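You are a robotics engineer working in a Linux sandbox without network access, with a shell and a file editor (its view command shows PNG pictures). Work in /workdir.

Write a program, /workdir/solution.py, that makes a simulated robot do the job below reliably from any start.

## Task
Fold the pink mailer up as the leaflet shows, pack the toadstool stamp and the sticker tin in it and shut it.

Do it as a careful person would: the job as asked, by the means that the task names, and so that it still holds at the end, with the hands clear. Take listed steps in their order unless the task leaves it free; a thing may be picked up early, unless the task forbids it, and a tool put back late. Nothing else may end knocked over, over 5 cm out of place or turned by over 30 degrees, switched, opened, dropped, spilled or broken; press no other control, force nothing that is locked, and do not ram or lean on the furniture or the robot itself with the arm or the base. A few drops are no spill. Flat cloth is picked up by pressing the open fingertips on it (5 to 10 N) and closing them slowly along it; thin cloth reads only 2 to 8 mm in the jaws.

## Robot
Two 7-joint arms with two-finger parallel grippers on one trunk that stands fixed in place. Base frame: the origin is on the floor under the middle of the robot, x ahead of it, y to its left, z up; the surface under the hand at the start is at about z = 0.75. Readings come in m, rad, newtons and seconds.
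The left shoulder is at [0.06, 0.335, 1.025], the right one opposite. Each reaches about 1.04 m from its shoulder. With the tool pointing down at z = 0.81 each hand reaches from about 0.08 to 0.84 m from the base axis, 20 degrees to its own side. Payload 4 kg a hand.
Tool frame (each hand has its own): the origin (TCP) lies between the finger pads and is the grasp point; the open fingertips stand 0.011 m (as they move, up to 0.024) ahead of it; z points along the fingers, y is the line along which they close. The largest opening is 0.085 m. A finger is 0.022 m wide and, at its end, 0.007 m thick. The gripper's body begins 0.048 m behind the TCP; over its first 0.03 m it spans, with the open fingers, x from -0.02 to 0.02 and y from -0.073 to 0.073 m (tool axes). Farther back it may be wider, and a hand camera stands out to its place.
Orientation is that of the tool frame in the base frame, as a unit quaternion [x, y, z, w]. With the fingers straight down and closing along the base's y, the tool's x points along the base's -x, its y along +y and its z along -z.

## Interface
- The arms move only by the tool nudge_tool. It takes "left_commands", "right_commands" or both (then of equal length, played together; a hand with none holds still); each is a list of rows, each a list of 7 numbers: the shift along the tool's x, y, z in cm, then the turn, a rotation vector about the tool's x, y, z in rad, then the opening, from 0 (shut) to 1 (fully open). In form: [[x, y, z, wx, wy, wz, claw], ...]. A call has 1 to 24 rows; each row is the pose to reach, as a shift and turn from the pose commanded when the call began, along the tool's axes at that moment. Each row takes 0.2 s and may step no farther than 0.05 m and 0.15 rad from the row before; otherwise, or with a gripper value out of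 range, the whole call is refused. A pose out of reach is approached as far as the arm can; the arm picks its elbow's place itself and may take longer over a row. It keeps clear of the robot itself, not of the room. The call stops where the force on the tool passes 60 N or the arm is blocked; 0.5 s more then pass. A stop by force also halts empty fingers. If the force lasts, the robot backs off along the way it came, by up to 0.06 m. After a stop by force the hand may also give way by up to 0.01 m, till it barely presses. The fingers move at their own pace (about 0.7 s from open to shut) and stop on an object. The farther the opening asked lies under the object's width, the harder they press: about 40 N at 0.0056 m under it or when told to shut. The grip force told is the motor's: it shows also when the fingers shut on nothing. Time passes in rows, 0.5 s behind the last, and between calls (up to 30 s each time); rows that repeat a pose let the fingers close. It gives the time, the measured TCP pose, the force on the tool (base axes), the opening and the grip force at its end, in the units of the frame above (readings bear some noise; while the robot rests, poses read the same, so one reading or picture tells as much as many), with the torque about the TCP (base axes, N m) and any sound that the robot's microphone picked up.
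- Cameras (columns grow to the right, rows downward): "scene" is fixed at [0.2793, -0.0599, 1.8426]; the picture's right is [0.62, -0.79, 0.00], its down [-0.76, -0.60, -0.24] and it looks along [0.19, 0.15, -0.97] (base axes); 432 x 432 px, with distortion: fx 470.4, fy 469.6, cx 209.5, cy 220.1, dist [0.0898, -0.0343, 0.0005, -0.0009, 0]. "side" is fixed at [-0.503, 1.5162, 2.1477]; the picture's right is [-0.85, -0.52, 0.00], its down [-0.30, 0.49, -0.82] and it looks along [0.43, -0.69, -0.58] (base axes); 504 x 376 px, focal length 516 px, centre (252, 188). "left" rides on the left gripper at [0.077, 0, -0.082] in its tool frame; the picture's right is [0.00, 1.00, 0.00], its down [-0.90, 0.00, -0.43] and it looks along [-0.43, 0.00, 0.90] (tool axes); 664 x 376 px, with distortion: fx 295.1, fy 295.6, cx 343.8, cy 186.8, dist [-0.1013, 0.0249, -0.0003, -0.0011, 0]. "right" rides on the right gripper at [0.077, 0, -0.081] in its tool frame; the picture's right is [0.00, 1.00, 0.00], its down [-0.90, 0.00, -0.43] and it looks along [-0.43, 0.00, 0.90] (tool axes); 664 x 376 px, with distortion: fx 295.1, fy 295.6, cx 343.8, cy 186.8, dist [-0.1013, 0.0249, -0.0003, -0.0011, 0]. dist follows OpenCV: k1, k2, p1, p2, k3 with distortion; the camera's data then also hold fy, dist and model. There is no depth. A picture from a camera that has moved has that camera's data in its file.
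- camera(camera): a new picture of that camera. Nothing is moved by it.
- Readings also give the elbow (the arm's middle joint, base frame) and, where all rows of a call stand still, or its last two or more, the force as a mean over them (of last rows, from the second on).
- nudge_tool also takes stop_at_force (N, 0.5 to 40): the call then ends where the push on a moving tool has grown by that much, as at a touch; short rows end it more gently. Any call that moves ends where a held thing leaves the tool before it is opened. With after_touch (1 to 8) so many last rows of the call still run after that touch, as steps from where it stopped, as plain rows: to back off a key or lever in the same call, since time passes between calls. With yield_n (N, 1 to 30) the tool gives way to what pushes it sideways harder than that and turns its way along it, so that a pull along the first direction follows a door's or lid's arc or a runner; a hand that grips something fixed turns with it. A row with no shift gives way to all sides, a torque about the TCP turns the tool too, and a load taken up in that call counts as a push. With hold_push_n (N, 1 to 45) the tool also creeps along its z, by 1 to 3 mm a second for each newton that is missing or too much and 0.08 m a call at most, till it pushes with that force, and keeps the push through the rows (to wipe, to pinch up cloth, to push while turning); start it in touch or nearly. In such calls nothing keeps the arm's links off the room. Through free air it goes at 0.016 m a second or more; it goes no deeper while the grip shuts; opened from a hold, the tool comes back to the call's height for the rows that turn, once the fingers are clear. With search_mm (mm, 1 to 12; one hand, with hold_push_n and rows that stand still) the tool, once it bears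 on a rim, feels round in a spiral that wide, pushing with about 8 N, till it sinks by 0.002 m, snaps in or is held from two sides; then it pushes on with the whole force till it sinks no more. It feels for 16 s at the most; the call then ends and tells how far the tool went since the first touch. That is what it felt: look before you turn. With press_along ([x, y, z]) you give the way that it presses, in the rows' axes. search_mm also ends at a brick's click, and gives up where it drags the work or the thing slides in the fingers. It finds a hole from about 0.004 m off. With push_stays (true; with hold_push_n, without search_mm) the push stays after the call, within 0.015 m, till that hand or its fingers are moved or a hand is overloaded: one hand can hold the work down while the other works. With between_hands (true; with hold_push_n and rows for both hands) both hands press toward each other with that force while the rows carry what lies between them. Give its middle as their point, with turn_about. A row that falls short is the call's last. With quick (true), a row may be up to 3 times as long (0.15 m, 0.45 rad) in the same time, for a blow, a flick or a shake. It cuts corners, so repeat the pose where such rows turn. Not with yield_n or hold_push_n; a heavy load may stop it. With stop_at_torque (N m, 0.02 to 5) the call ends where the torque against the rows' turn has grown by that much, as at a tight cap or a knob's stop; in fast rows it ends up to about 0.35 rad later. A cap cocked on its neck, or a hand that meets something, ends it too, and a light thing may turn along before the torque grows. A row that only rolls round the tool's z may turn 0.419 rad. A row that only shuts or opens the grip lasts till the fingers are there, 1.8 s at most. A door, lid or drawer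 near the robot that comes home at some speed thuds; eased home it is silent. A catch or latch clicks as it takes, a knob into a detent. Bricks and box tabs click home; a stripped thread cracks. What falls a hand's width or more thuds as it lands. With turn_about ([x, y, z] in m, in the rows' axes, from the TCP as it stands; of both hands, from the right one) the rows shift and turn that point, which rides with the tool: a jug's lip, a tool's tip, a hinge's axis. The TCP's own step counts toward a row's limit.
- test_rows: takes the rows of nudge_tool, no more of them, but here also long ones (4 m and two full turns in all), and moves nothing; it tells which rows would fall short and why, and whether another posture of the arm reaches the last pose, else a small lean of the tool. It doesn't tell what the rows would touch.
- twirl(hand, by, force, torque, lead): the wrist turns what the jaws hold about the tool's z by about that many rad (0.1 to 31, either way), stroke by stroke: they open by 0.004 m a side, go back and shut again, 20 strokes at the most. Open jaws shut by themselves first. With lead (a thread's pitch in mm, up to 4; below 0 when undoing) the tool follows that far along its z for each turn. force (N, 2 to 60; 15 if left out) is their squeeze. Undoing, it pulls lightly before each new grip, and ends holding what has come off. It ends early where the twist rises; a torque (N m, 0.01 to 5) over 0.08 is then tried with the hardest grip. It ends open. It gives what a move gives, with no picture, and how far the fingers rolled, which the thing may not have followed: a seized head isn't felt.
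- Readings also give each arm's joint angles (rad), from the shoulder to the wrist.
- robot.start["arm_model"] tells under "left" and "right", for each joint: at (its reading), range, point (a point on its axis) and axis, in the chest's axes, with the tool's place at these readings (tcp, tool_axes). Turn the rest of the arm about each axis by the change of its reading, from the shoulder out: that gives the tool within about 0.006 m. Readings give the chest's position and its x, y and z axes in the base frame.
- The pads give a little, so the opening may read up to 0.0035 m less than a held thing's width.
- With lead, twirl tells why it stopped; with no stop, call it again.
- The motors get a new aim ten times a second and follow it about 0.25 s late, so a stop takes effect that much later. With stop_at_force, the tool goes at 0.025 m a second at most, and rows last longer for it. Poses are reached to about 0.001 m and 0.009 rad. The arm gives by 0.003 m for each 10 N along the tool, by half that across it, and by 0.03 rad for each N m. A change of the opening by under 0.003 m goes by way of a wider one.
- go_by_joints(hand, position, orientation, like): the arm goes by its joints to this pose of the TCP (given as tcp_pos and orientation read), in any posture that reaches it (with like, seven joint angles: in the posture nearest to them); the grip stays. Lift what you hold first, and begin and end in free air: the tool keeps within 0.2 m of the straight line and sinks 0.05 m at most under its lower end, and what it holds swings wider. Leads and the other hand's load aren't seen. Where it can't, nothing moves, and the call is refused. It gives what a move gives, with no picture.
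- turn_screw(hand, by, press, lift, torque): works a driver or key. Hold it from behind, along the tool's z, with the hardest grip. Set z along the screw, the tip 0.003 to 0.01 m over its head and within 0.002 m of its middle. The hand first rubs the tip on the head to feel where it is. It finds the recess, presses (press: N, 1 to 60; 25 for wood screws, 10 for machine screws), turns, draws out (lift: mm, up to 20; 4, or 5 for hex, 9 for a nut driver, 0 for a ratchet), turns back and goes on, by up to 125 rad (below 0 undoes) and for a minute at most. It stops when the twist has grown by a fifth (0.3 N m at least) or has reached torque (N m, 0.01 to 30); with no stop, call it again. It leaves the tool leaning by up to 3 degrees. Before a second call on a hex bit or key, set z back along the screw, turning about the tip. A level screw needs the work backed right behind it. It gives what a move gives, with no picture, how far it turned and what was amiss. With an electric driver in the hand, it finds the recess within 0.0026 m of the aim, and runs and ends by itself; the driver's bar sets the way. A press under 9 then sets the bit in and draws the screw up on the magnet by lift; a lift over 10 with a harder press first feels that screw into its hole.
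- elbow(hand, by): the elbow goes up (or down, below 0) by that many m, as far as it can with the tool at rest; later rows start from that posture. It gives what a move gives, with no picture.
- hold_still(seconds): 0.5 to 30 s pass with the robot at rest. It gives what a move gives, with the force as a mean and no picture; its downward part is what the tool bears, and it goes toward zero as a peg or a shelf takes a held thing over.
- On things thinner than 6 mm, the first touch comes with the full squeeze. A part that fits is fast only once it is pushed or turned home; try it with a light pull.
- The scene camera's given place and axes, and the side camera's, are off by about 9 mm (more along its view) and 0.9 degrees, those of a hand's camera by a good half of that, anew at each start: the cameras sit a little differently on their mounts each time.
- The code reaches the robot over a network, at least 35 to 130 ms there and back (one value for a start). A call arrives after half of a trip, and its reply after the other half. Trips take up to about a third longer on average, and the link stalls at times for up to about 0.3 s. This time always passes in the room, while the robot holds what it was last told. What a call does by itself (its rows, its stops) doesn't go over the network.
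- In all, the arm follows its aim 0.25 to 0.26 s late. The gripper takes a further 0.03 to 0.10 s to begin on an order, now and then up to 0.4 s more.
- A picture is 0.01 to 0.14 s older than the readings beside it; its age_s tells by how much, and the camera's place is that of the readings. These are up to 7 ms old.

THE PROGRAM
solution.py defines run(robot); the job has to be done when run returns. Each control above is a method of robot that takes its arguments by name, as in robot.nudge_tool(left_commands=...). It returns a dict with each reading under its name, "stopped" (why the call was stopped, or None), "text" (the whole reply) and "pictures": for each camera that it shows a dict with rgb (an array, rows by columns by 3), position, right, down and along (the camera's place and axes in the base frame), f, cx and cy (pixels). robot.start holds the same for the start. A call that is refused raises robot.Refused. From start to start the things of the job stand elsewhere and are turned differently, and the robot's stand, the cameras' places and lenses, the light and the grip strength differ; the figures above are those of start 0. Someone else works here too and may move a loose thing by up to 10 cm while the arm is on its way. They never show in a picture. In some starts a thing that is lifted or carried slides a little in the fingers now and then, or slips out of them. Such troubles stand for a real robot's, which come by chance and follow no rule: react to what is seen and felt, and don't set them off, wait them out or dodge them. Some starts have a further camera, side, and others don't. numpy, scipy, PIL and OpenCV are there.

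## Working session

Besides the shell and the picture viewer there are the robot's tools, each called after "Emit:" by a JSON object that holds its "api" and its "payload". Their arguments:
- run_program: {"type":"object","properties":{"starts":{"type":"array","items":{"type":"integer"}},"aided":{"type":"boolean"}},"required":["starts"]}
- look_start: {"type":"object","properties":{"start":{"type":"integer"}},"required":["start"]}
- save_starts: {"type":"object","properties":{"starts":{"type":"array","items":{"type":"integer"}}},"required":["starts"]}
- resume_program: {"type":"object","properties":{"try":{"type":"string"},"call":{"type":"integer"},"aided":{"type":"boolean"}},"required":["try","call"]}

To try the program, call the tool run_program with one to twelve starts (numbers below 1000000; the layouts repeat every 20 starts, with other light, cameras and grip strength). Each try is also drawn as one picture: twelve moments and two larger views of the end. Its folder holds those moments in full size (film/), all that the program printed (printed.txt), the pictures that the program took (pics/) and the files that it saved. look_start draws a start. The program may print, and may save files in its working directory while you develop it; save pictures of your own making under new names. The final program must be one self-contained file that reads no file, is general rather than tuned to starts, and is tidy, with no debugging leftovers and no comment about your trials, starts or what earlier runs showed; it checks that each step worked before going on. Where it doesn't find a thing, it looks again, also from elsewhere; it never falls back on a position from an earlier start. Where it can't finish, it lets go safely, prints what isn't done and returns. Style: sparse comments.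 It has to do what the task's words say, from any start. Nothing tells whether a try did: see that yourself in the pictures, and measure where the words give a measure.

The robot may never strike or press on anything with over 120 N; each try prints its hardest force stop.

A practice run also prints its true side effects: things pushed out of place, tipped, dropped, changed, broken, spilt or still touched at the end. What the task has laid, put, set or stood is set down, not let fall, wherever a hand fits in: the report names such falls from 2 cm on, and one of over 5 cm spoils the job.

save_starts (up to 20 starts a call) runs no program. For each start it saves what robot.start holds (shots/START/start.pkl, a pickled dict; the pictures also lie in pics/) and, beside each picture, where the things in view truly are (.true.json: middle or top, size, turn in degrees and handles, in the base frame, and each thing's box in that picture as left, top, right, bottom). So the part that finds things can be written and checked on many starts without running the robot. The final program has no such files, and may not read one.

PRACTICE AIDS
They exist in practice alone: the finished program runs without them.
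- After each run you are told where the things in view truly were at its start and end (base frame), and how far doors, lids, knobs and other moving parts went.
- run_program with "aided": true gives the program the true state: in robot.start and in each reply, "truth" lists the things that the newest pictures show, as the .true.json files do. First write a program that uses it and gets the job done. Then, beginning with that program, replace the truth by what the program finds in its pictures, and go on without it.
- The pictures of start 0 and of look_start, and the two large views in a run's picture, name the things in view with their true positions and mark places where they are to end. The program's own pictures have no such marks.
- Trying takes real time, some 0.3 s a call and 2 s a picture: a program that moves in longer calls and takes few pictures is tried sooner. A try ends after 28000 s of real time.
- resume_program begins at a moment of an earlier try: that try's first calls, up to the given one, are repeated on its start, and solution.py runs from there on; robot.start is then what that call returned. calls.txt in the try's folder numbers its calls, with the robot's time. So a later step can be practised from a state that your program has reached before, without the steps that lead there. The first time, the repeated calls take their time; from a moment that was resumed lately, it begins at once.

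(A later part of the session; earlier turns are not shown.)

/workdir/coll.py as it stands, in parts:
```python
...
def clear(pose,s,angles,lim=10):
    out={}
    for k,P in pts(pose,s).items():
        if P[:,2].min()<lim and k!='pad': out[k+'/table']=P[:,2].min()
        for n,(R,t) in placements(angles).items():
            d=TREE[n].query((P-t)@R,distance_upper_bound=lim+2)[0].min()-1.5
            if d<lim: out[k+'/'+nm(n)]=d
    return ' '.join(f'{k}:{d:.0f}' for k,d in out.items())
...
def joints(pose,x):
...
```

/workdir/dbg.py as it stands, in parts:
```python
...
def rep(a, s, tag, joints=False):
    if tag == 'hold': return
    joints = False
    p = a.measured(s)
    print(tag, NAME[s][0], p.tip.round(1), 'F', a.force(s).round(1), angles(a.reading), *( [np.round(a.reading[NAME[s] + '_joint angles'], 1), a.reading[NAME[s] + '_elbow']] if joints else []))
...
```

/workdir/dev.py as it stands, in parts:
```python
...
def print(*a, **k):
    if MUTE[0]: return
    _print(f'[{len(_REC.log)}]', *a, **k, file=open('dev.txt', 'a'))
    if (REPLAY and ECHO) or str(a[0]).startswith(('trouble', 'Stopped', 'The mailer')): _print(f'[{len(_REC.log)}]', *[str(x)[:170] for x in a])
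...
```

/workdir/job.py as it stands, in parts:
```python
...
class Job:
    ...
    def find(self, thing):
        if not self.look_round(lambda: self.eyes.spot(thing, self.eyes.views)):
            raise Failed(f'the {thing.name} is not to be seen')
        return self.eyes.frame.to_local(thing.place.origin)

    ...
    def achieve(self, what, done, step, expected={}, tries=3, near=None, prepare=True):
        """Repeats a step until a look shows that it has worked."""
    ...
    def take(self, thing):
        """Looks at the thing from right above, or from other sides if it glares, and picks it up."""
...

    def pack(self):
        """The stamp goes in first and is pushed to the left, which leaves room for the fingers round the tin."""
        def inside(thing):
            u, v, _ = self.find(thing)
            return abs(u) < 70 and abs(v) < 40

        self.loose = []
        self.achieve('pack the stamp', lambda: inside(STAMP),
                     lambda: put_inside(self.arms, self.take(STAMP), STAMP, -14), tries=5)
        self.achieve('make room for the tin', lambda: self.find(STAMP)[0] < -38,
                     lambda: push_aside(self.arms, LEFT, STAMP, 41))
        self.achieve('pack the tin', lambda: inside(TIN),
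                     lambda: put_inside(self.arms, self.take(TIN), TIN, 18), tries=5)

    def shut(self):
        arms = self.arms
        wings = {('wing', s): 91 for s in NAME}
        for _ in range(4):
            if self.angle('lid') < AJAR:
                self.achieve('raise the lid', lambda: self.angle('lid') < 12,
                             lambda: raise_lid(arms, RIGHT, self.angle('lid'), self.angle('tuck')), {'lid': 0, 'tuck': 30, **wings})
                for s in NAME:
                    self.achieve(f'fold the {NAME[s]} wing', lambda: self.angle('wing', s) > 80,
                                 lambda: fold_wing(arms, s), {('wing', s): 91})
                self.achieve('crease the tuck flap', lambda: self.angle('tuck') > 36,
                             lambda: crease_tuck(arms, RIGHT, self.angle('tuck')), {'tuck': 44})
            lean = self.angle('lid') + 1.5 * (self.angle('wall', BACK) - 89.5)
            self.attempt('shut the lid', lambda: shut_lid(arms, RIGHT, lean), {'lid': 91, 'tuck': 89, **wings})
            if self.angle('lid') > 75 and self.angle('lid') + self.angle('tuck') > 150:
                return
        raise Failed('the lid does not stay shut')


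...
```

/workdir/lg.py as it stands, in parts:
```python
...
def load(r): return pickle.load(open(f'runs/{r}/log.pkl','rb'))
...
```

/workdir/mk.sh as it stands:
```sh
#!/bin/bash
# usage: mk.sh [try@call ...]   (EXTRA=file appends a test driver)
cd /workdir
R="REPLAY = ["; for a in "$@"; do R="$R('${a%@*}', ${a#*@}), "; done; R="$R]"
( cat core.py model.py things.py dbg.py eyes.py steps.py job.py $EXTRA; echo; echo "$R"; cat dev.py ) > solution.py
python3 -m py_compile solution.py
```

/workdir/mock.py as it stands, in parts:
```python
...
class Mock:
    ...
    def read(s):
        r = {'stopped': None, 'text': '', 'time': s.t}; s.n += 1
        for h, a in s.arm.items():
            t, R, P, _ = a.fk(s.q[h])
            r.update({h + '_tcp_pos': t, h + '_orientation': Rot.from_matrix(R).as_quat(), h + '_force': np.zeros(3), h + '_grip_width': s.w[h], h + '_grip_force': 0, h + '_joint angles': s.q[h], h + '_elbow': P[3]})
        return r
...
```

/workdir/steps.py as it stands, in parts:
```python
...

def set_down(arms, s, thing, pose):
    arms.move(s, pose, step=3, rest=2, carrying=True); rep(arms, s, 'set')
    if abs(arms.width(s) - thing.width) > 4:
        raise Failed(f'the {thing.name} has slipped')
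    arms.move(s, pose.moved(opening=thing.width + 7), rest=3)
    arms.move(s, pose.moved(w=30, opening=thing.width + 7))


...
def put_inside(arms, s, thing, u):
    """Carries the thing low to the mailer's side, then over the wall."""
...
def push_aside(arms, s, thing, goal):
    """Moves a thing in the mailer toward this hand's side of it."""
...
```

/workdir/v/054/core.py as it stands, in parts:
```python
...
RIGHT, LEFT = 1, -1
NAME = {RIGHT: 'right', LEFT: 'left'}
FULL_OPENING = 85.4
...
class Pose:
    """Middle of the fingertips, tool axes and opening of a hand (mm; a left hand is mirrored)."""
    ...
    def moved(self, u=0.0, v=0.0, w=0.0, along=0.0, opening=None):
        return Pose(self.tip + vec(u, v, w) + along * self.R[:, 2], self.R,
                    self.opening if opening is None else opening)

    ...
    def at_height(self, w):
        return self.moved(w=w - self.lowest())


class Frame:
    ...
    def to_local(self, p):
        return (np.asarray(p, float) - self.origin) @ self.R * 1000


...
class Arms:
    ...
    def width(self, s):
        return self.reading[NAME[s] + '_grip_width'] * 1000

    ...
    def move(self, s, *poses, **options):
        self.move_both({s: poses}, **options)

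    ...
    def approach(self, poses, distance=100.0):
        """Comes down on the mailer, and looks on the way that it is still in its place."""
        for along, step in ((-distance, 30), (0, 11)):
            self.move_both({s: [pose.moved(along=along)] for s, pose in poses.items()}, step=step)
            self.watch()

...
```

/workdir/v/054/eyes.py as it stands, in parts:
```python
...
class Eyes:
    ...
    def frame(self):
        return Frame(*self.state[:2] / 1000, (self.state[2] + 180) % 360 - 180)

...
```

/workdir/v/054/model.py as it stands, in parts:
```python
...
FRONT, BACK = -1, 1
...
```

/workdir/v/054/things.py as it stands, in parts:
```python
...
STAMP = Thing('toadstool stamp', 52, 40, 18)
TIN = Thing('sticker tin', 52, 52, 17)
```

```bash
cd /workdir && cat cl.py; python3 cl.py 054_start110 324 348; ls runs/054_start110 runs/054_start110/pics | head -40; cat coll.py; cat dev.py dbg.py
```

```text
from ev import *
L=load(sys.argv[1])['log']; T={}; keys=sys.argv[4].split(',') if len(sys.argv)>4 else ['lid','tuck flap','back wall','front wall']
for i in range(int(sys.argv[2])-1,min(len(L),int(sys.argv[3]))):
    n,k,r=L[i]
    if isinstance(r,str): print(i+1,r); continue
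    T.update(truth(r)); f=true_frame({'truth':list(T.values())})
    if n=='camera': continue
    A=Arms.__new__(Arms); A.frame=f; A.reading=r; o=''
    for s in NAME:
        c=k.get(NAME[s]+'_commands')
        if c: p=A.measured(s); o+=f" {NAME[s][0]}[{len(c)}] g{c[0][6]*85.4:.0f}..{c[-1][6]*85.4:.0f} w{A.width(s):.1f} gf{r[NAME[s]+'_grip_force']:.0f} {p.tip.round(0)} F{A.force(s).round(0)}"
    print(i+1,n[:5],f"t{r['time']:.1f}",o,*[f"{x[:2]}={truth(r)[x]['now']:.0f}" for x in keys if x in truth(r)],(r['stopped'] or '')[:18], 'hF',A.force(LEFT).round(0))
325 nudge t627.9  l[24] g3..68 w67.3 gf0 [356. -74. 110.] F[ 1. -0.  0.] li=1 tu=1  hF [ 1. -0.  0.]
327 nudge t630.1  l[7] g68..68 w67.6 gf0 [357. -76.  28.] F[ 1. -1. -0.] tu=1  hF [ 1. -1. -0.]
328 nudge t631.7  l[1] g68..68 w67.6 gf0 [356. -77.   5.] F[-0.  1. -1.] tu=1  hF [-0.  1. -1.]
329 nudge t633.4  l[5] g30..30 w39.9 gf37 [356. -76.   6.] F[-0. -0.  0.] tu=1  hF [-0. -0.  0.]
330 nudge t634.4  l[2] g30..30 w39.9 gf37 [356. -75.  18.] F[0. 1. 1.] tu=1  hF [0. 1. 1.]
331 nudge t640.0  l[24] g30..30 w39.9 gf36 [210. -15.  17.] F[-0.  0. -2.] li=1 tu=1 ba=88 fr=86  hF [-0.  0. -2.]
332 nudge t644.2  l[22] g30..30 w28.8 gf0 [62. -1. 81.] F[-0. -1.  1.] li=1 tu=1 ba=88 fr=86 stopped in row 17  hF [-0. -1.  1.]
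333 nudge t646.9  l[9] g43..43 w42.5 gf0 [ 63.  -5. 151.] F[-0. -1.  1.] li=1 tu=1 ba=88 fr=86  hF [-0. -1.  1.]
334 nudge t649.0  r[6] g0..0 w0.0 gf32 [236.  -4. 244.] F[ 1. -1.  1.] l[6] g43..0 w0.0 gf28 [234.  22. 245.] F[ 1. -0. -0.] tu=1  hF [ 1. -0. -0.]
335 go_by t650.6  tu=1  hF [-0. -1. -0.]
339 nudge t657.3  l[21] g3..68 w68.0 gf0 [141.  -2. 110.] F[-1. -0. -0.] li=1 tu=1 ba=88 fr=86  hF [-1. -0. -0.]
341 nudge t659.5  l[7] g68..68 w68.0 gf0 [140.  -3.  29.] F[-0. -0.  0.] li=1 tu=1 ba=88 fr=86  hF [-0. -0.  0.]
342 nudge t661.0  l[1] g68..68 w68.0 gf0 [140.  -2.  21.] F[1. 1. 1.] li=1 tu=1 ba=88 fr=86 stopped in row 1 ( hF [1. 1. 1.]
343 nudge t664.1  l[12] g82..82 w81.7 gf0 [145.  -1. 132.] F[ 1. -1. -0.] li=1 tu=1 ba=88 fr=86  hF [ 1. -1. -0.]
344 nudge t669.5  r[22] g0..0 w0.0 gf32 [231.  -6. 244.] F[-1. -1. -0.] l[22] g82..0 w0.2 gf31 [239.  26. 244.] F[ 1.  1. -0.] tu=1  hF [ 1.  1. -0.]
348 nudge t676.3  l[21] g3..68 w68.0 gf0 [147.  -1. 109.] F[-0. -1. -1.] li=1 tu=1 ba=88 fr=86  hF [-0. -1. -1.]
runs/054_start110:
calls.txt
dev.txt
film
film.png
log.pkl
pics
printed.txt
solution.py

runs/054_start110/pics:
000_left.json
000_left.png
000_right.json
000_right.png
000_scene.json
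000_scene.png
000_side.json
000_side.png
004_scene.json
004_scene.png
005_right.json
005_right.png
006_left.json
006_left.png
008_right.json
008_right.png
009_left.json
009_left.png
012_right.json
012_right.png
013_left.json
013_left.png
016_scene.json
016_scene.png
017_right.json
017_right.png
018_left.json
018_left.png
021_left.json
exec(open('core.py').read()); exec(open('model.py').read())
from scipy.spatial import cKDTree
def box(x,y,d,h=4):
    g=[np.linspace(a,b,max(2,int(abs(b-a)/h)+1)) for a,b in (x,y,d)]
    P=np.array(np.meshgrid(*g)).reshape(3,-1).T
    k=np.any([(P[:,i]==g[i][0])|(P[:,i]==g[i][-1]) for i in range(3)],0)
    return P[k]*[1,1,-1]
def cyl(r,d):
    a,z=np.meshgrid(np.linspace(0,6.283,60),np.arange(d[0],d[1],6)); return np.c_[r*np.cos(a.ravel()),r*np.sin(a.ravel()),-z.ravel()]
_c={}
def hand(o):
    o=round(o)
    if o not in _c:
        g=o/2; t=tip_length(o); H={}
        two=lambda *b:np.vstack([p*[1,k,1] for p in b for k in (1,-1)])
        H['pad']=two(box((-11,11),(g,g+7),(0,22),2))
        H['finger']=two(box((-11,11),(g,g+12),(22,38),3),box((-13.5,13.5),(g,g+22),(38,46)),box((-13.5,13.5),(g,g+33),(46,60)))
        H['link']=two(box((-19.5,19.5),(g/2,48+g*.55),(60,t+58)),box((-19.5,19.5),(0,63+g*.2),(t+58,t+82)))
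        H['body']=np.vstack([box((-33,33),(-42,42),(t+70,t+135),6),cyl(46,(t+135,t+310))])
        H['cam']=np.vstack([box((62,97),(-21,21),(t+74,t+108),5),box((40,68),(-45,45),(t+140,t+185),6)])
        _c[o]=H
    return _c[o]
def pts(pose,s):
    return {k:(p@pose.R.T+pose.tip)*[s,1,1] for k,p in hand(pose.opening).items()}
def fill(poly,h=2.5):
    lo,hi=poly[:,:2].min(0),poly[:,:2].max(0)
    G=np.array(np.meshgrid(np.arange(lo[0],hi[0],h),np.arange(lo[1],hi[1],h))).reshape(2,-1).T
    c=poly[:,:2].astype('f4'); G=G[[cv2.pointPolygonTest(c,tuple(map(float,g)),False)>=0 for g in G]]
    E=np.vstack([np.linspace(a,b,int(np.linalg.norm(a-b)/h)+2) for a,b in zip(poly,np.roll(poly,1,0))])
    return np.vstack([np.c_[G,np.full(len(G),1.5)],E])
TREE={n:cKDTree(fill(p[3])) for n,p in PANELS.items()}
def nm(n): return n if isinstance(n,str) else n[0]+''.join('+' if k>0 else '-' for k in n[1:])
def clear(pose,s,angles,lim=10):
    out={}
    for k,P in pts(pose,s).items():
        if P[:,2].min()<lim and k!='pad': out[k+'/table']=P[:,2].min()
        for n,(R,t) in placements(angles).items():
            d=TREE[n].query((P-t)@R,distance_upper_bound=lim+2)[0].min()-1.5
            if d<lim: out[k+'/'+nm(n)]=d
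    return ' '.join(f'{k}:{d:.0f}' for k,d in out.items())
def hands(a,b):
    return cKDTree(np.vstack(list(pts(a,1).values()))).query(np.vstack(list(pts(b,-1).values())))[0].min().round()
import pickle
_st=pickle.load(open('shots/5/start.pkl','rb'))
_L=Linkage(_st['arm_model']['right'],vec(*_st['chest position']))
def joints(pose,x):
    "right-arm joints with the elbow on top"
    A=Arms.__new__(Arms); A.frame=Frame(x,0,0.75); p,R,_=A.from_pose(1,pose)
    w=p-R[:,2]*0.3095-_L.points[1]; q=vec(np.arctan2(w[1],w[0]),.7,0,1.7,0,.8,attitude_angles(pose.R)[2]/57.3-.5)
    for i in range(60):
        t,now,P,X=_L.forward(q); J=np.vstack([np.cross(X,t-P).T,X.T]); J[:,2]=0
        e=np.r_[p-t,Rotation.from_matrix(R@now.T).as_rotvec()]; q=q+np.clip(J.T@np.linalg.solve(J@J.T+1e-4*np.eye(6),e),-.3,.3)
    return q[3:].round(1)


# ---- development harness ----
import pickle, os, traceback
class Rec:
    def __init__(s, robot):
        s.r = robot; s.Refused = robot.Refused; s.log = []; s.old = []; s.start = robot.start
        if REPLAY:
            def off(c):
                r = pickle.load(open(f'/workdir/runs/{c[0]}/log.pkl', 'rb'))['log'][c[1] - 1][2]
                try:
                    if 'time' in r: return abs(r['time'] - robot.start['time']) + 1000 * abs(np.subtract(r['left_tcp_pos'], robot.start['left_tcp_pos'])).sum()
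                    return min(abs(np.float32(p['rgb']) - robot.start['pictures'][k]['rgb']).mean() for k, p in r['pictures'].items())
                except Exception: return 1e9
            c = min(REPLAY, key=off) if len(REPLAY) > 1 else REPLAY[0]
            _print('replay', c, off(c))
            d = pickle.load(open(f'/workdir/runs/{c[0]}/log.pkl', 'rb'))
            s.start = d['start']; s.old = d['log'][:c[1]]
    def __getattr__(s, name):
        def call(**kw):
            i = len(s.log)
            if i < len(s.old):
                n, k, r = s.old[i]
                if n != name: raise RuntimeError(f'replay mismatch at {i + 1}: {n} vs {name}')
                if i == len(s.old) - 1: MUTE[0] = False
            else:
                try: r = getattr(s.r, name)(**kw)
                except s.Refused as e: r = 'refused: ' + str(e)
            s.log.append((name, kw, r))
            if isinstance(r, str): raise s.Refused(r)
            return r
        return call
ECHO = False
MUTE = [bool(REPLAY)]
_print = print
def print(*a, **k):
    if MUTE[0]: return
    _print(f'[{len(_REC.log)}]', *a, **k, file=open('dev.txt', 'a'))
    if (REPLAY and ECHO) or str(a[0]).startswith(('trouble', 'Stopped', 'The mailer')): _print(f'[{len(_REC.log)}]', *[str(x)[:170] for x in a])
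_run = run
def run(robot):
    global _REC
    _REC = Rec(robot)
    try: _run(_REC)
    except Exception: _print(traceback.format_exc()[-1200:])
    finally:
        last = {}
        for _, _, r in _REC.log:
            if not isinstance(r, str): last.update({t['name']: t for t in r.get('truth', [])})
        if last: _print('END', angles({'truth': list(last.values())}))
        pickle.dump({'start': _REC.start, 'log': _REC.log}, open('log.pkl', 'wb'))

np.set_printoptions(precision=2, suppress=True, linewidth=160)
KNOWN = ('stopped', 'text', 'time', 'tcp_pos', 'orientation', '_force', 'torque', 'grip_width', 'joint angles', 'elbow', 'chest', 'truth', 'pictures', 'joints allow', 'mean force', 'still pressing')
def note(a):
    for k, v in a.reading.items():
        if not any(x in k for x in KNOWN) and v != 'row 1': print('  !!', k[:30], str(v)[:150])
    if a.reading['stopped']: print('  STOP', a.reading['stopped'][:120])
def truth(r):
    return {t['name'].replace('pink mailer ', ''): t for t in r.get('truth', [])}
def angles(r):
    T = truth(r); m = T.get('pink mailer')
    return (f"{m['centre'][0]*1000:.0f},{m['centre'][1]*1000:.0f} {m['yaw']+90:.0f} t{m['tilt']} " if m else '') + ' '.join(f"{''.join(w[0] for w in k.split())}={t['now']:.0f}" for k, t in sorted(T.items()) if 'now' in t and abs(t['now']) > 0.9)
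def true_frame(r):
    T = truth(r); m = T['pink mailer']; yaw = m['yaw'] + 90
    d = [vec(*T['right ' + k]['centre']) - T['left ' + k]['centre'] for k in ('inner wall', 'outer wall', 'wall top', 'back ear', 'front ear', 'lid wing')
         if 'right ' + k in T and 'left ' + k in T and abs(T['right ' + k]['now'] - T['left ' + k]['now']) < 3]
    if d:
        d = np.sum(d, 0); y = np.degrees(np.arctan2(d[1], d[0])) + 90
        if abs((y - yaw + 180) % 360 - 180) < 1: yaw = yaw + (y - yaw + 180) % 360 - 180
    return Frame(*m["centre"][:2], (yaw + 180) % 360 - 180)
def where(a):
    r = a.robot.camera(camera='scene'); f = true_frame(r)
    print('where', f.origin[:2].round(3).tolist(), round(f.turn, 1), angles(r)); return f
def rep(a, s, tag, joints=False):
    if tag == 'hold': return
    joints = False
    p = a.measured(s)
    print(tag, NAME[s][0], p.tip.round(1), 'F', a.force(s).round(1), angles(a.reading), *( [np.round(a.reading[NAME[s] + '_joint angles'], 1), a.reading[NAME[s] + '_elbow']] if joints else []))
TRUE_NAMES = {'lid': 'lid', 'tuck flap': 'tuck', 'front wall': ('wall', FRONT), 'back wall': ('wall', BACK)}
for _s, _n in NAME.items():
    TRUE_NAMES.update({_n + ' back ear': ('ear', _s, BACK), _n + ' front ear': ('ear', _s, FRONT), _n + ' lid wing': ('wing', _s),
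                       _n + ' outer wall': ('outer', _s), _n + ' wall top': ('top', _s), _n + ' inner wall': ('inner', _s)})
def show(job):
    f = job.eyes.frame
    print(f'SEEN {f.origin[0]*1000:.0f},{f.origin[1]*1000:.0f} {f.turn:.0f}', *[f"{k if isinstance(k, str) else k[0] + ''.join('+' if x > 0 else '-' for x in k[1:])}={v:.0f}" for k, v in job.eyes.angles.items() if abs(v) > 3], f'{job.eyes.agreement(job.eyes.views)[0]:.3f}')
```

```bash
cd /workdir && cat runs/054_start110/printed.txt | cut -c1-300; grep -l "left the tool" runs/*/dev.txt | while read f; do grep -H "trouble.*left the tool" $f | cut -c1-130; done; python3 - <<'E'
import pickle
L=pickle.load(open('runs/054_start110/log.pkl','rb'))['log']
for i in (331,332,333,339):
    r=L[i][2]
    print(i+1,r.get('heard'),[ (t['name'],t.get('centre'),t.get('top'),t.get('yaw'),t.get('tilt')) for t in r.get('truth',[]) if 'stamp' in t['name'] or 'tin' in t['name']])
E
```

```text
[332] trouble when trying to pack the stamp: stopped in row 17 (left hand): the held thing left the tool; the commanded pose is now the measured one
[342] trouble when trying to pack the stamp: stopped in row 1 (left hand): the force on the tool changed by as much as was asked; the commanded pose now lies on the row's line,
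[351] trouble when trying to pack the stamp: stopped in row 1 (left hand): the force on the tool changed by as much as was asked; the commanded pose now lies on the row's line,
[360] trouble when trying to pack the stamp: stopped in row 1 (left hand): the force on the tool changed by as much as was asked; the commanded pose now lies on the row's line,
[369] trouble when trying to pack the stamp: stopped in row 1 (left hand): the force on the tool changed by as much as was asked; the commanded pose now lies on the row's line,
[374] Stopped: could not pack the stamp. Not done: pack the stamp and the tin, shut the lid.
END 527,60 4 t0 bw=88 fw=86 lbe=89 lfe=89 liw=87 low=90 lwt=92 rbe=89 rfe=89 riw=93 row=90 rwt=86 tf=1
runs/045_start80/dev.txt:[284] trouble when trying to pack the stamp: stopped in row 12 (left hand): the held thing left the tool;
runs/045_start98/dev.txt:[39] trouble when trying to move the sticker tin out of the way: stopped in row 5 (right hand): the held 
runs/045_start98/dev.txt:[308] trouble when trying to pack the stamp: stopped in row 8 (left hand): the held thing left the tool; 
runs/054_start100/dev.txt:[25] trouble when trying to move the toadstool stamp out of the way: stopped in row 3 (left hand): the h
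runs/054_start110/dev.txt:[332] trouble when trying to pack the stamp: stopped in row 17 (left hand): the held thing left the tool
332 None [('toadstool stamp', [0.516, 0.213, 0.759], None, 3.0, 0), ('sticker tin', [0.43, -0.384, 0.758], None, -161.0, 0)]
333 None [('toadstool stamp', [0.516, 0.213, 0.759], None, 3.0, 0), ('sticker tin', [0.43, -0.384, 0.758], None, -161.0, 0)]
334 None [('toadstool stamp', [0.516, 0.213, 0.759], None, 3.0, 0), ('sticker tin', [0.43, -0.384, 0.758], None, -161.0, 0)]
340 None [('toadstool stamp', [0.516, 0.213, 0.759], None, 3.0, 0), ('sticker tin', [0.43, -0.384, 0.758], None, -161.0, 0)]
```

View /workdir/runs/054_start110/pics/340_left.png

```text
The path /workdir/runs/054_start110/pics/340_left.png does not exist. Please provide a valid path.
```

```bash
cd /workdir && cat > /tmp/c1.py <<'E'
exec(open('coll.py').read())
A={('wall',FRONT):86,('wall',BACK):88}
for s in NAME:
    A.update({('outer',s):90,('top',s):90,('inner',s):90,('ear',s,1):90,('ear',s,-1):90})
print('pick as it was')
print(clear(Pose((140,-2,21),(0,0,-3),68),1,A,8))
for att in ((20,-12,150),(22,-15,140),(18,-15,160),(20,-15,120)):
    print(att, joints(Pose((150,0,18),att),0.52))
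    for u,v in ((112,-40),(112,0),(112,40),(112,70),(140,60),(60,-78),(0,-78)):
        print('  ',u,v,clear(Pose((u,v,0),att).at_height(18),1,A,10))
print('safe zone')
for u,v in ((200,0),(210,-20),(220,0),(230,30),(240,55),(180,-60),(170,-90),(120,-140),(0,-160)):
    print(u,v,[ (az,c) for az in (-25,0,25,50,75,100,125,155) for c in [ ' '.join(clear(Pose((u,v,w),(0,0,az),80),1,A,6) for w in (4,30,60)).strip()] if c])
E
python3 /tmp/c1.py
```

```text
pick as it was
finger/ear+-:7 finger/ear++:7 finger/outer+:-1 finger/top+:0 finger/inner+:0 cam/wing+:1
(20, -12, 150) [ 2.  -1.   0.4  3.4]
   112 -40 
   112 0 
   112 40 finger/wing+:-1 link/wing+:-1 body/wing+:-0
   112 70 finger/wing+:-1 link/lid:6 link/wing+:-1 body/wing+:-0
   140 60 link/wing+:-1 body/wing+:7
   60 -78 pad/wall-:9 finger/wall-:6
   0 -78 pad/wall-:9 finger/wall-:8
(22, -15, 140) [ 2.1 -1.4  0.4  3.6]
   112 -40 
   112 0 
   112 40 finger/wing+:3 link/wing+:-1 body/wing+:3
   112 70 finger/wing+:-1 link/wing+:-1 body/wing+:-1
   140 60 link/wing+:-1
   60 -78 pad/wall-:9 finger/wall-:7
   0 -78 pad/wall-:9 finger/wall-:7
(18, -15, 160) [ 2.1 -1.2  0.3  3.7]
   112 -40 finger/outer+:10 finger/top+:10
   112 0 finger/outer+:10 finger/top+:10
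   112 40 finger/wing+:4 finger/outer+:10 finger/top+:10 link/wing+:-1 body/wing+:-0
   112 70 finger/wing+:-1 finger/outer+:10 finger/top+:10 link/lid:-1 link/wing+:-1 body/wing+:-1
   140 60 link/wing+:-1 body/wing+:7
   60 -78 pad/wall-:9
   0 -78 pad/wall-:9
(20, -15, 120) [ 2.1 -1.3  0.3  3.2]
   112 -40 pad/outer+:10
   112 0 pad/outer+:10
   112 40 pad/outer+:10 finger/wing+:3 link/wing+:-1 body/wing+:5
   112 70 finger/wing+:2 link/wing+:-1 body/wing+:-1
   140 60 link/wing+:5 body/wing+:3
   60 -78 finger/wall-:4
   0 -78 finger/wall-:4
safe zone
200 0 [(50, 'cam/wing+:-1 cam/wing+:-1 cam/wing+:4')]
210 -20 []
220 0 []
230 30 []
240 55 []
180 -60 []
170 -90 []
120 -140 []
0 -160 []
```

```bash
cd /workdir && python3 - <<'E'
s=open('steps.py').read()
new='''def draw_out(arms, s, thing):
    """Slides a thing away from the mailer's walls, where the upright hand has no room for it."""
    u, v, _ = arms.frame.to_local(thing.place.origin)
    outward, lean = (U, (28, 0, 90)) if s * u > 105 else (-V, (0, -20, 180))
    grip = Pose((s * u, v, 0) + 3 * outward, lean, FULL_OPENING).at_height(3)
    arms.approach({s: grip.moved(along=-25)}, 75)
    arms.move(s, grip, stop_at_force=8)
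    arms.move(s, grip.moved(opening=30), rest=4); rep(arms, s, f'gripped {arms.width(s):.1f}')
    away = grip.moved(*outward * 60, opening=30)
    goal = away.moved(u=250 - away.tip[0], v=min(0, -20 - away.tip[1]))
    arms.move(s, away, goal, step=15, rest=1, carrying=True); rep(arms, s, 'drawn')
    arms.move(s, goal.moved(opening=FULL_OPENING), rest=3)
    arms.move(s, goal.moved(w=100, opening=FULL_OPENING))


def set_down('''
s=s.replace('def set_down(',new,1)
open('steps.py','w').write(s)
j=open('job.py').read()
old=j[j.index('    def pack(self):'):j.index('    def shut(self):')]
new='''    def pack_thing(self, thing, at):
        def inside():
            u, v, _ = self.find(thing)
            return abs(u) < 70 and abs(v) < 40

        def step():
            u, v, _ = self.find(thing)
            if abs(u) < 215 + max(v, 0) / 2:
                draw_out(self.arms, RIGHT if u > 0 else LEFT, thing)
            else:
                put_inside(self.arms, self.take(thing), thing, at)

        self.achieve(f'pack the {thing.name}', inside, step, tries=7)

    def pack(self):
        """The stamp goes in first and is pushed to the left, which leaves room for the fingers round the tin."""
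        self.loose = []
        self.pack_thing(STAMP, -14)
        self.achieve('make room for the tin', lambda: self.find(STAMP)[0] < -38,
                     lambda: push_aside(self.arms, LEFT, STAMP, 41))
        self.pack_thing(TIN, 18)

'''
j=j.replace(old,new)
open('job.py','w').write(j)
E
cat > /tmp/c1.py <<'E'
exec(open('coll.py').read())
A={('wall',FRONT):86,('wall',BACK):88}
for s in NAME:
    A.update({('outer',s):90,('top',s):90,('inner',s):90,('ear',s,1):90,('ear',s,-1):90})
for att in ((28,0,90),(33,0,90)):
    print(att, joints(Pose((150,0,18),att),0.52))
    for u,v in ((112,-60),(112,-30),(112,0),(112,20),(112,40),(112,70),(140,20),(140,60),(180,60),(200,100)):
        g=Pose((u+3,v,0),att,85).at_height(3)
        print('  ',u,v,[clear(g.moved(along=-a),1,A,6) for a in (0,30,60,100)])
for u,v in ((100,-78),(60,-78),(0,-78),(0,-120)):
    g=Pose((u,v-3,0),(0,-20,180),85).at_height(3)
    print('  ',u,v,[clear(g.moved(along=-a),1,A,6) for a in (0,30,60,100)])
E
python3 /tmp/c1.py; cat t13.py t14.py
```

```text
(28, 0, 90) [ 1.8 -0.8  0.7  2.2]
   112 -60 ['', '', '', '']
   112 -30 ['', '', '', '']
   112 0 ['', '', '', '']
   112 20 ['body/wing+:2', '', '', '']
   112 40 ['body/wing+:2 cam/lid:1 cam/wing+:0', 'cam/lid:5 cam/wing+:1', '', '']
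   112 70 ['body/wing+:2 cam/lid:-0 cam/wing+:-0', 'cam/lid:5 cam/wing+:-1', '', '']
   140 20 ['', '', '', '']
   140 60 ['cam/wing+:0', 'cam/wing+:6', '', '']
   180 60 ['', '', '', '']
   200 100 ['', '', '', '']
(33, 0, 90) [ 1.8 -0.9  0.8  2.3]
   112 -60 ['', '', '', '']
   112 -30 ['', '', '', '']
   112 0 ['', '', '', '']
   112 20 ['', '', '', '']
   112 40 ['cam/lid:2 cam/wing+:1', 'cam/wing+:1', '', '']
   112 70 ['cam/lid:2 cam/wing+:-0', 'cam/wing+:0', '', '']
   140 20 ['', '', '', '']
   140 60 ['cam/wing+:0', '', '', '']
   180 60 ['', '', '', '']
   200 100 ['', '', '', '']
   100 -78 ['', '', '', '']
   60 -78 ['', '', '', '']
   0 -78 ['', '', '', '']
   0 -120 ['', '', '', '']

def _stop(self):
    raise Failed('test over')
Job.pack = _stop

def _stop(self):
    raise Failed('test over')
Job.pack = _stop
_ph = pinch_home
_spoilt = set()
def pinch_home(arms, s, by_ear):
    if s in _spoilt:
        return _ph(arms, s, by_ear)
    _spoilt.add(s)
    arms.move(s, pinch(80, 34, 22), step=3, rest=3)
    if s == RIGHT:
        arms.move(s, pinch(82, 26), step=3, rest=3)
        arms.move(s, pinch(84, 17), step=3, rest=3); rep(arms, s, 'spoil')
        arms.move(s, pinch(84, 12), step=3, rest=3); rep(arms, s, 'spoil')
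    arms.move(s, pinch(80, 34), step=3, rest=3)
    arms.move(s, pinch(80, 34, 120)); rep(arms, s, 'spoilt')
    return False
```

```bash
cd /workdir && sed -i 's/(U, (28, 0, 90))/(U, (33, 0, 90))/' steps.py && ./mk.sh 054_start110@338 && sed -n 336,340p runs/054_start110/calls.txt | cut -c1-150
```

```text
336 650.7 s camera
337 650.8 s camera
338 650.9 s camera
339 657.3 s nudge_tool
340 657.4 s camera
```

Emit:
{"api": "resume_program", "payload": {"try": "054_start110", "call": 338, "aided": true}}

```text
start 110: the program ran to its end; ended at 918 s after 130 calls; force stops 0; side effects: none; picture: runs/055_start110/film.png
truly, at the start (base frame, m): pink mailer middle [0.426, -0.073, 0.751], turned -62.0 degrees; toadstool stamp middle [0.423, 0.341, 0.759], turned -160.0 degrees; pink mailer inside top [0.43, -0.071, 0.753], turned -62.0 degrees; sticker tin middle [0.355, -0.299, 0.758], turned -161.0 degrees; pink mailer right inner wall middle [0.511, -0.235, 0.751], turned to 0.0 degrees (shut 90.0, open 0.0); pink mailer right wall top middle [0.496, -0.206, 0.751], turned to 0.0 degrees (shut 90.0, open 0.0); pink mailer right outer wall middle [0.481, -0.177, 0.751], turned to -0.0 degrees (shut 90.0, open 0.0); pink mailer right front ear middle [0.404, -0.207, 0.751], turned to -0.0 degrees (shut 90.0, open 0.0); pink mailer right back ear middle [0.549, -0.131, 0.751], turned to 0.0 degrees (shut 90.0, open 0.0); pink mailer left back ear middle [0.448, 0.061, 0.751], turned to 0.0 degrees (shut 90.0, open 0.0); pink mailer left lid wing middle [0.526, 0.091, 0.751], turned to 0.0 degrees (shut 90.0, open 0.0); pink mailer left inner wall middle [0.341, 0.089, 0.751], turned to 0.0 degrees (shut 90.0, open 0.0); pink mailer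 left wall top middle [0.356, 0.061, 0.751], turned to 0.0 degrees (shut 90.0, open 0.0); pink mailer left outer wall middle [0.371, 0.032, 0.751], turned to -0.0 degrees (shut 90.0, open 0.0); pink mailer right lid wing middle [0.618, -0.083, 0.751], turned to 0.0 degrees (shut 90.0, open 0.0); pink mailer back wall middle [0.5, -0.034, 0.751], turned to -0.0 degrees (shut 90.0, open 0.0)
truly, at the end (base frame, m): pink mailer middle [0.527, 0.072, 0.751], turned -88.0 degrees; toadstool stamp middle [0.524, 0.117, 0.762], turned -176.0 degrees; pink mailer inside top [0.531, 0.072, 0.753], turned -88.0 degrees; sticker tin middle [0.527, 0.055, 0.761], turned -98.0 degrees; pink mailer right wall top middle [0.531, -0.014, 0.811], turned to 87.4 degrees (shut 90.0, open 0.0); pink mailer left wall top middle [0.524, 0.157, 0.81], turned to 91.2 degrees (shut 90.0, open 0.0); pink mailer right outer wall middle [0.531, -0.017, 0.781], turned to 89.5 degrees (shut 90.0, open 0.0); pink mailer left outer wall middle [0.523, 0.16, 0.781], turned to 89.5 degrees (shut 90.0, open 0.0); pink mailer right lid wing middle [0.532, -0.005, 0.787], turned to 90.6 degrees (shut 90.0, open 0.0); pink mailer right inner wall middle [0.531, -0.01, 0.782], turned to 91.9 degrees (shut 90.0, open 0.0); pink mailer left lid wing middle [0.526, 0.148, 0.787], turned to 90.8 degrees (shut 90.0, open 0.0); pink mailer left back ear middle [0.554, 0.158, 0.78], turned to 89.5 degrees (shut 90.0, open 0.0); pink mailer right back ear middle [0.561, -0.012, 0.78], turned to 89.5 degrees (shut 90.0, open 0.0); pink mailer right front ear middle [0.5, -0.015, 0.78], turned to 89.4 degrees (shut 90.0, open 0.0); pink mailer left inner wall middle [0.524, 0.153, 0.781], turned to 88.1 degrees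 (shut 90.0, open 0.0); pink mailer left front ear middle [0.493, 0.155, 0.78], turned to 89.4 degrees (shut 90.0, open 0.0)
truly, parts that move: pink mailer right inner wall turns from 90 (shut) to 0 (open) degrees: 0 at the start, 0 to 107.9 on the way, 91.9 at the end; pink mailer right wall top turns from 90 (shut) to 0 (open) degrees: 0 at the start, -0.9 to 99.1 on the way, 87.4 at the end; pink mailer right outer wall turns from 90 (shut) to 0 (open) degrees: -0 at the start, -0.2 to 90.4 on the way, 89.5 at the end; pink mailer right front ear turns from 90 (shut) to 0 (open) degrees: -0 at the start, -38.6 to 171.5 on the way, 89.4 at the end; pink mailer right back ear turns from 90 (shut) to 0 (open) degrees: 0 at the start, -35.3 to 167.1 on the way, 89.5 at the end; pink mailer left back ear turns from 90 (shut) to 0 (open) degrees: 0 at the start, -35.3 to 166 on the way, 89.5 at the end; pink mailer left lid wing turns from 90 (shut) to 0 (open) degrees: 0 at the start, 0 to 172 on the way, 90.8 at the end; pink mailer left inner wall turns from 90 (shut) to 0 (open) degrees: 0 at the start, 0 to 98.8 on the way, 88.1 at the end
replay ('054_start110', 338) 2.9955206
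[468] The mailer is folded, packed and shut.
END 527,72 2 t0 bw=90 fw=88 lbe=90 lfe=89 liw=88 llw=91 low=90 lwt=91 l=92 rbe=90 rfe=89 riw=92 rlw=91 row=90 rwt=87 tf=87
```

```bash
cd /workdir && head -22 runs/055_start110/dev.txt | cut -c1-150; python3 - <<'E'
import pickle
L=pickle.load(open('runs/055_start110/log.pkl','rb'))['log']
last=None
for i in range(338,385):
    r=L[i][2]
    x=[ (t['name'][:9],t.get('centre'),t.get('yaw'),t.get('tilt')) for t in r.get('truth',[]) if 'stamp' in t['name']]
    if x and x!=last: print(i+1,x); last=x
E
```

```text
[338] SEEN 525,70 3 wall-=87 wall+=87 ear+-=93 ear++=82 outer+=88 top+=92 inner+=94 ear--=92 ear-+=81 outer-=88 top-=93 inner-=93 0.999
[338] > pack the toadstool stamp
[344] gripped 52.3 l [146.9  -1.   11.6] F [ 0.  -0.1  0.7] 524,71 3 t0 bw=88 fw=87 lbe=89 lfe=89 liw=86 low=90 lwt=93 riw=92 tf=1
[345] drawn l [250.9 -19.8  11.3] F [-0.5  0.8  2.9] 524,71 3 t0 bw=88 fw=87 lbe=89 lfe=89 liw=86 low=90 lwt=93 row=90 rwt=87 tf=1
[351] SEEN 524,70 3 wall-=86 wall+=87 ear+-=93 ear++=82 outer+=88 top+=92 inner+=94 ear--=92 ear-+=79 outer-=88 top-=93 inner-=93 0.999
[351] > pack the toadstool stamp
[356] picked 40.3 l [246.2 -17.1   5.7] F [-0.1  0.3 -0. ] 524,71 3 t0 bw=88 fw=87 lbe=89 lfe=89 liw=86 low=90 lwt=93 rwt=87 tf=1
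[360] set l [13.9  0.2  7.9] F [0.  0.3 2.6] 524,71 3 t0 bw=88 fw=87 lbe=89 lfe=89 liw=86 low=90 lwt=93 rfe=89 riw=92 row=90 rwt=87
[368] SEEN 523,70 3 wall-=86 wall+=87 ear+-=93 ear++=82 outer+=88 top+=92 inner+=94 ear--=92 ear-+=79 outer-=88 top-=93 inner-=92 0.999
[368] > make room for the tin
[374] pushed l [14.6 -0.5  7.5] F [ 0.5  0.5 -1.1] 524,73 3 t0 bw=88 fw=87 lbe=89 lfe=89 liw=86 low=90 lwt=93 rfe=89 riw=92 row=90 rwt=87
[379] SEEN 523,72 3 wall-=87 wall+=87 ear+-=93 ear++=82 outer+=88 top+=92 inner+=94 ear--=93 ear-+=78 outer-=88 top-=94 inner-=92 0.999
[379] > pack the sticker tin
[384] picked 51.5 r [ 451.2 -115.9    6.3] F [ 0.2 -0.1  0.1] 524,73 3 t0 bw=88 fw=87 lbe=89 lfe=89 liw=86 low=90 lwt=93 rfe=89 tf=1
[388] set r [17.1  0.7 11.3] F [ 0.1 -0.  -0.5] 524,73 3 t0 bw=88 fw=87 lfe=89 liw=86 low=90 lwt=93 rbe=89 rfe=89 riw=92 row=90 rwt=87
[395] SEEN 523,72 3 wall-=87 wall+=87 ear+-=93 ear++=82 outer+=88 top+=92 inner+=93 ear--=93 ear-+=78 outer-=88 top-=94 inner-=92 0.999
[395] > fold the right wing
[401] wall 9.5 l [ 85.3 -19.4  30.9] F [ 0.4 -0.2  2.7] 524,72 3 t0 bw=88 fw=87 lbe=90 lfe=90 liw=87 low=90 lwt=93 rfe=89 riw=92 rwt=87
[404] swung r [ 39.2  46.  105.1] F [ 1.3 -1.5 -0.1] 525,74 4 t0 fw=87 lbe=90 lfe=90 liw=87 low=90 lwt=93 l=-7 rbe=90 rlw=172 rwt=87 tf=1
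[405] off r [129.3  23.  196.2] F [-0.2  0.6 -0.7] 524,73 3 t0 bw=89 fw=87 lbe=90 lfe=90 liw=87 low=90 lwt=93 l=-2 rlw=91 rwt=87 tf=1
[411] SEEN 523,72 3 wall-=87 wall+=87 ear+-=93 ear++=83 wing+=89 outer+=88 top+=92 inner+=93 ear--=92 ear-+=78 outer-=88 top-=94 inner-=91 0.999
[411] > fold the left wing
339 [('toadstool', [0.516, 0.213, 0.759], 6.0, 0)]
344 [('toadstool', [0.517, 0.213, 0.759], 5.0, 0)]
345 [('toadstool', [0.492, 0.316, 0.759], 5.0, 0)]
356 [('toadstool', [0.493, 0.315, 0.762], 6.0, 0)]
357 [('toadstool', [0.491, 0.315, 0.774], 6.0, 0)]
358 [('toadstool', [0.51, 0.257, 0.773], -157.0, 0)]
359 [('toadstool', [0.522, 0.085, 0.775], -177.0, 6)]
360 [('toadstool', [0.523, 0.084, 0.764], -177.0, 6)]
361 [('toadstool', [0.523, 0.084, 0.762], -177.0, 0)]
374 [('toadstool', [0.521, 0.118, 0.762], -176.0, 0)]
```

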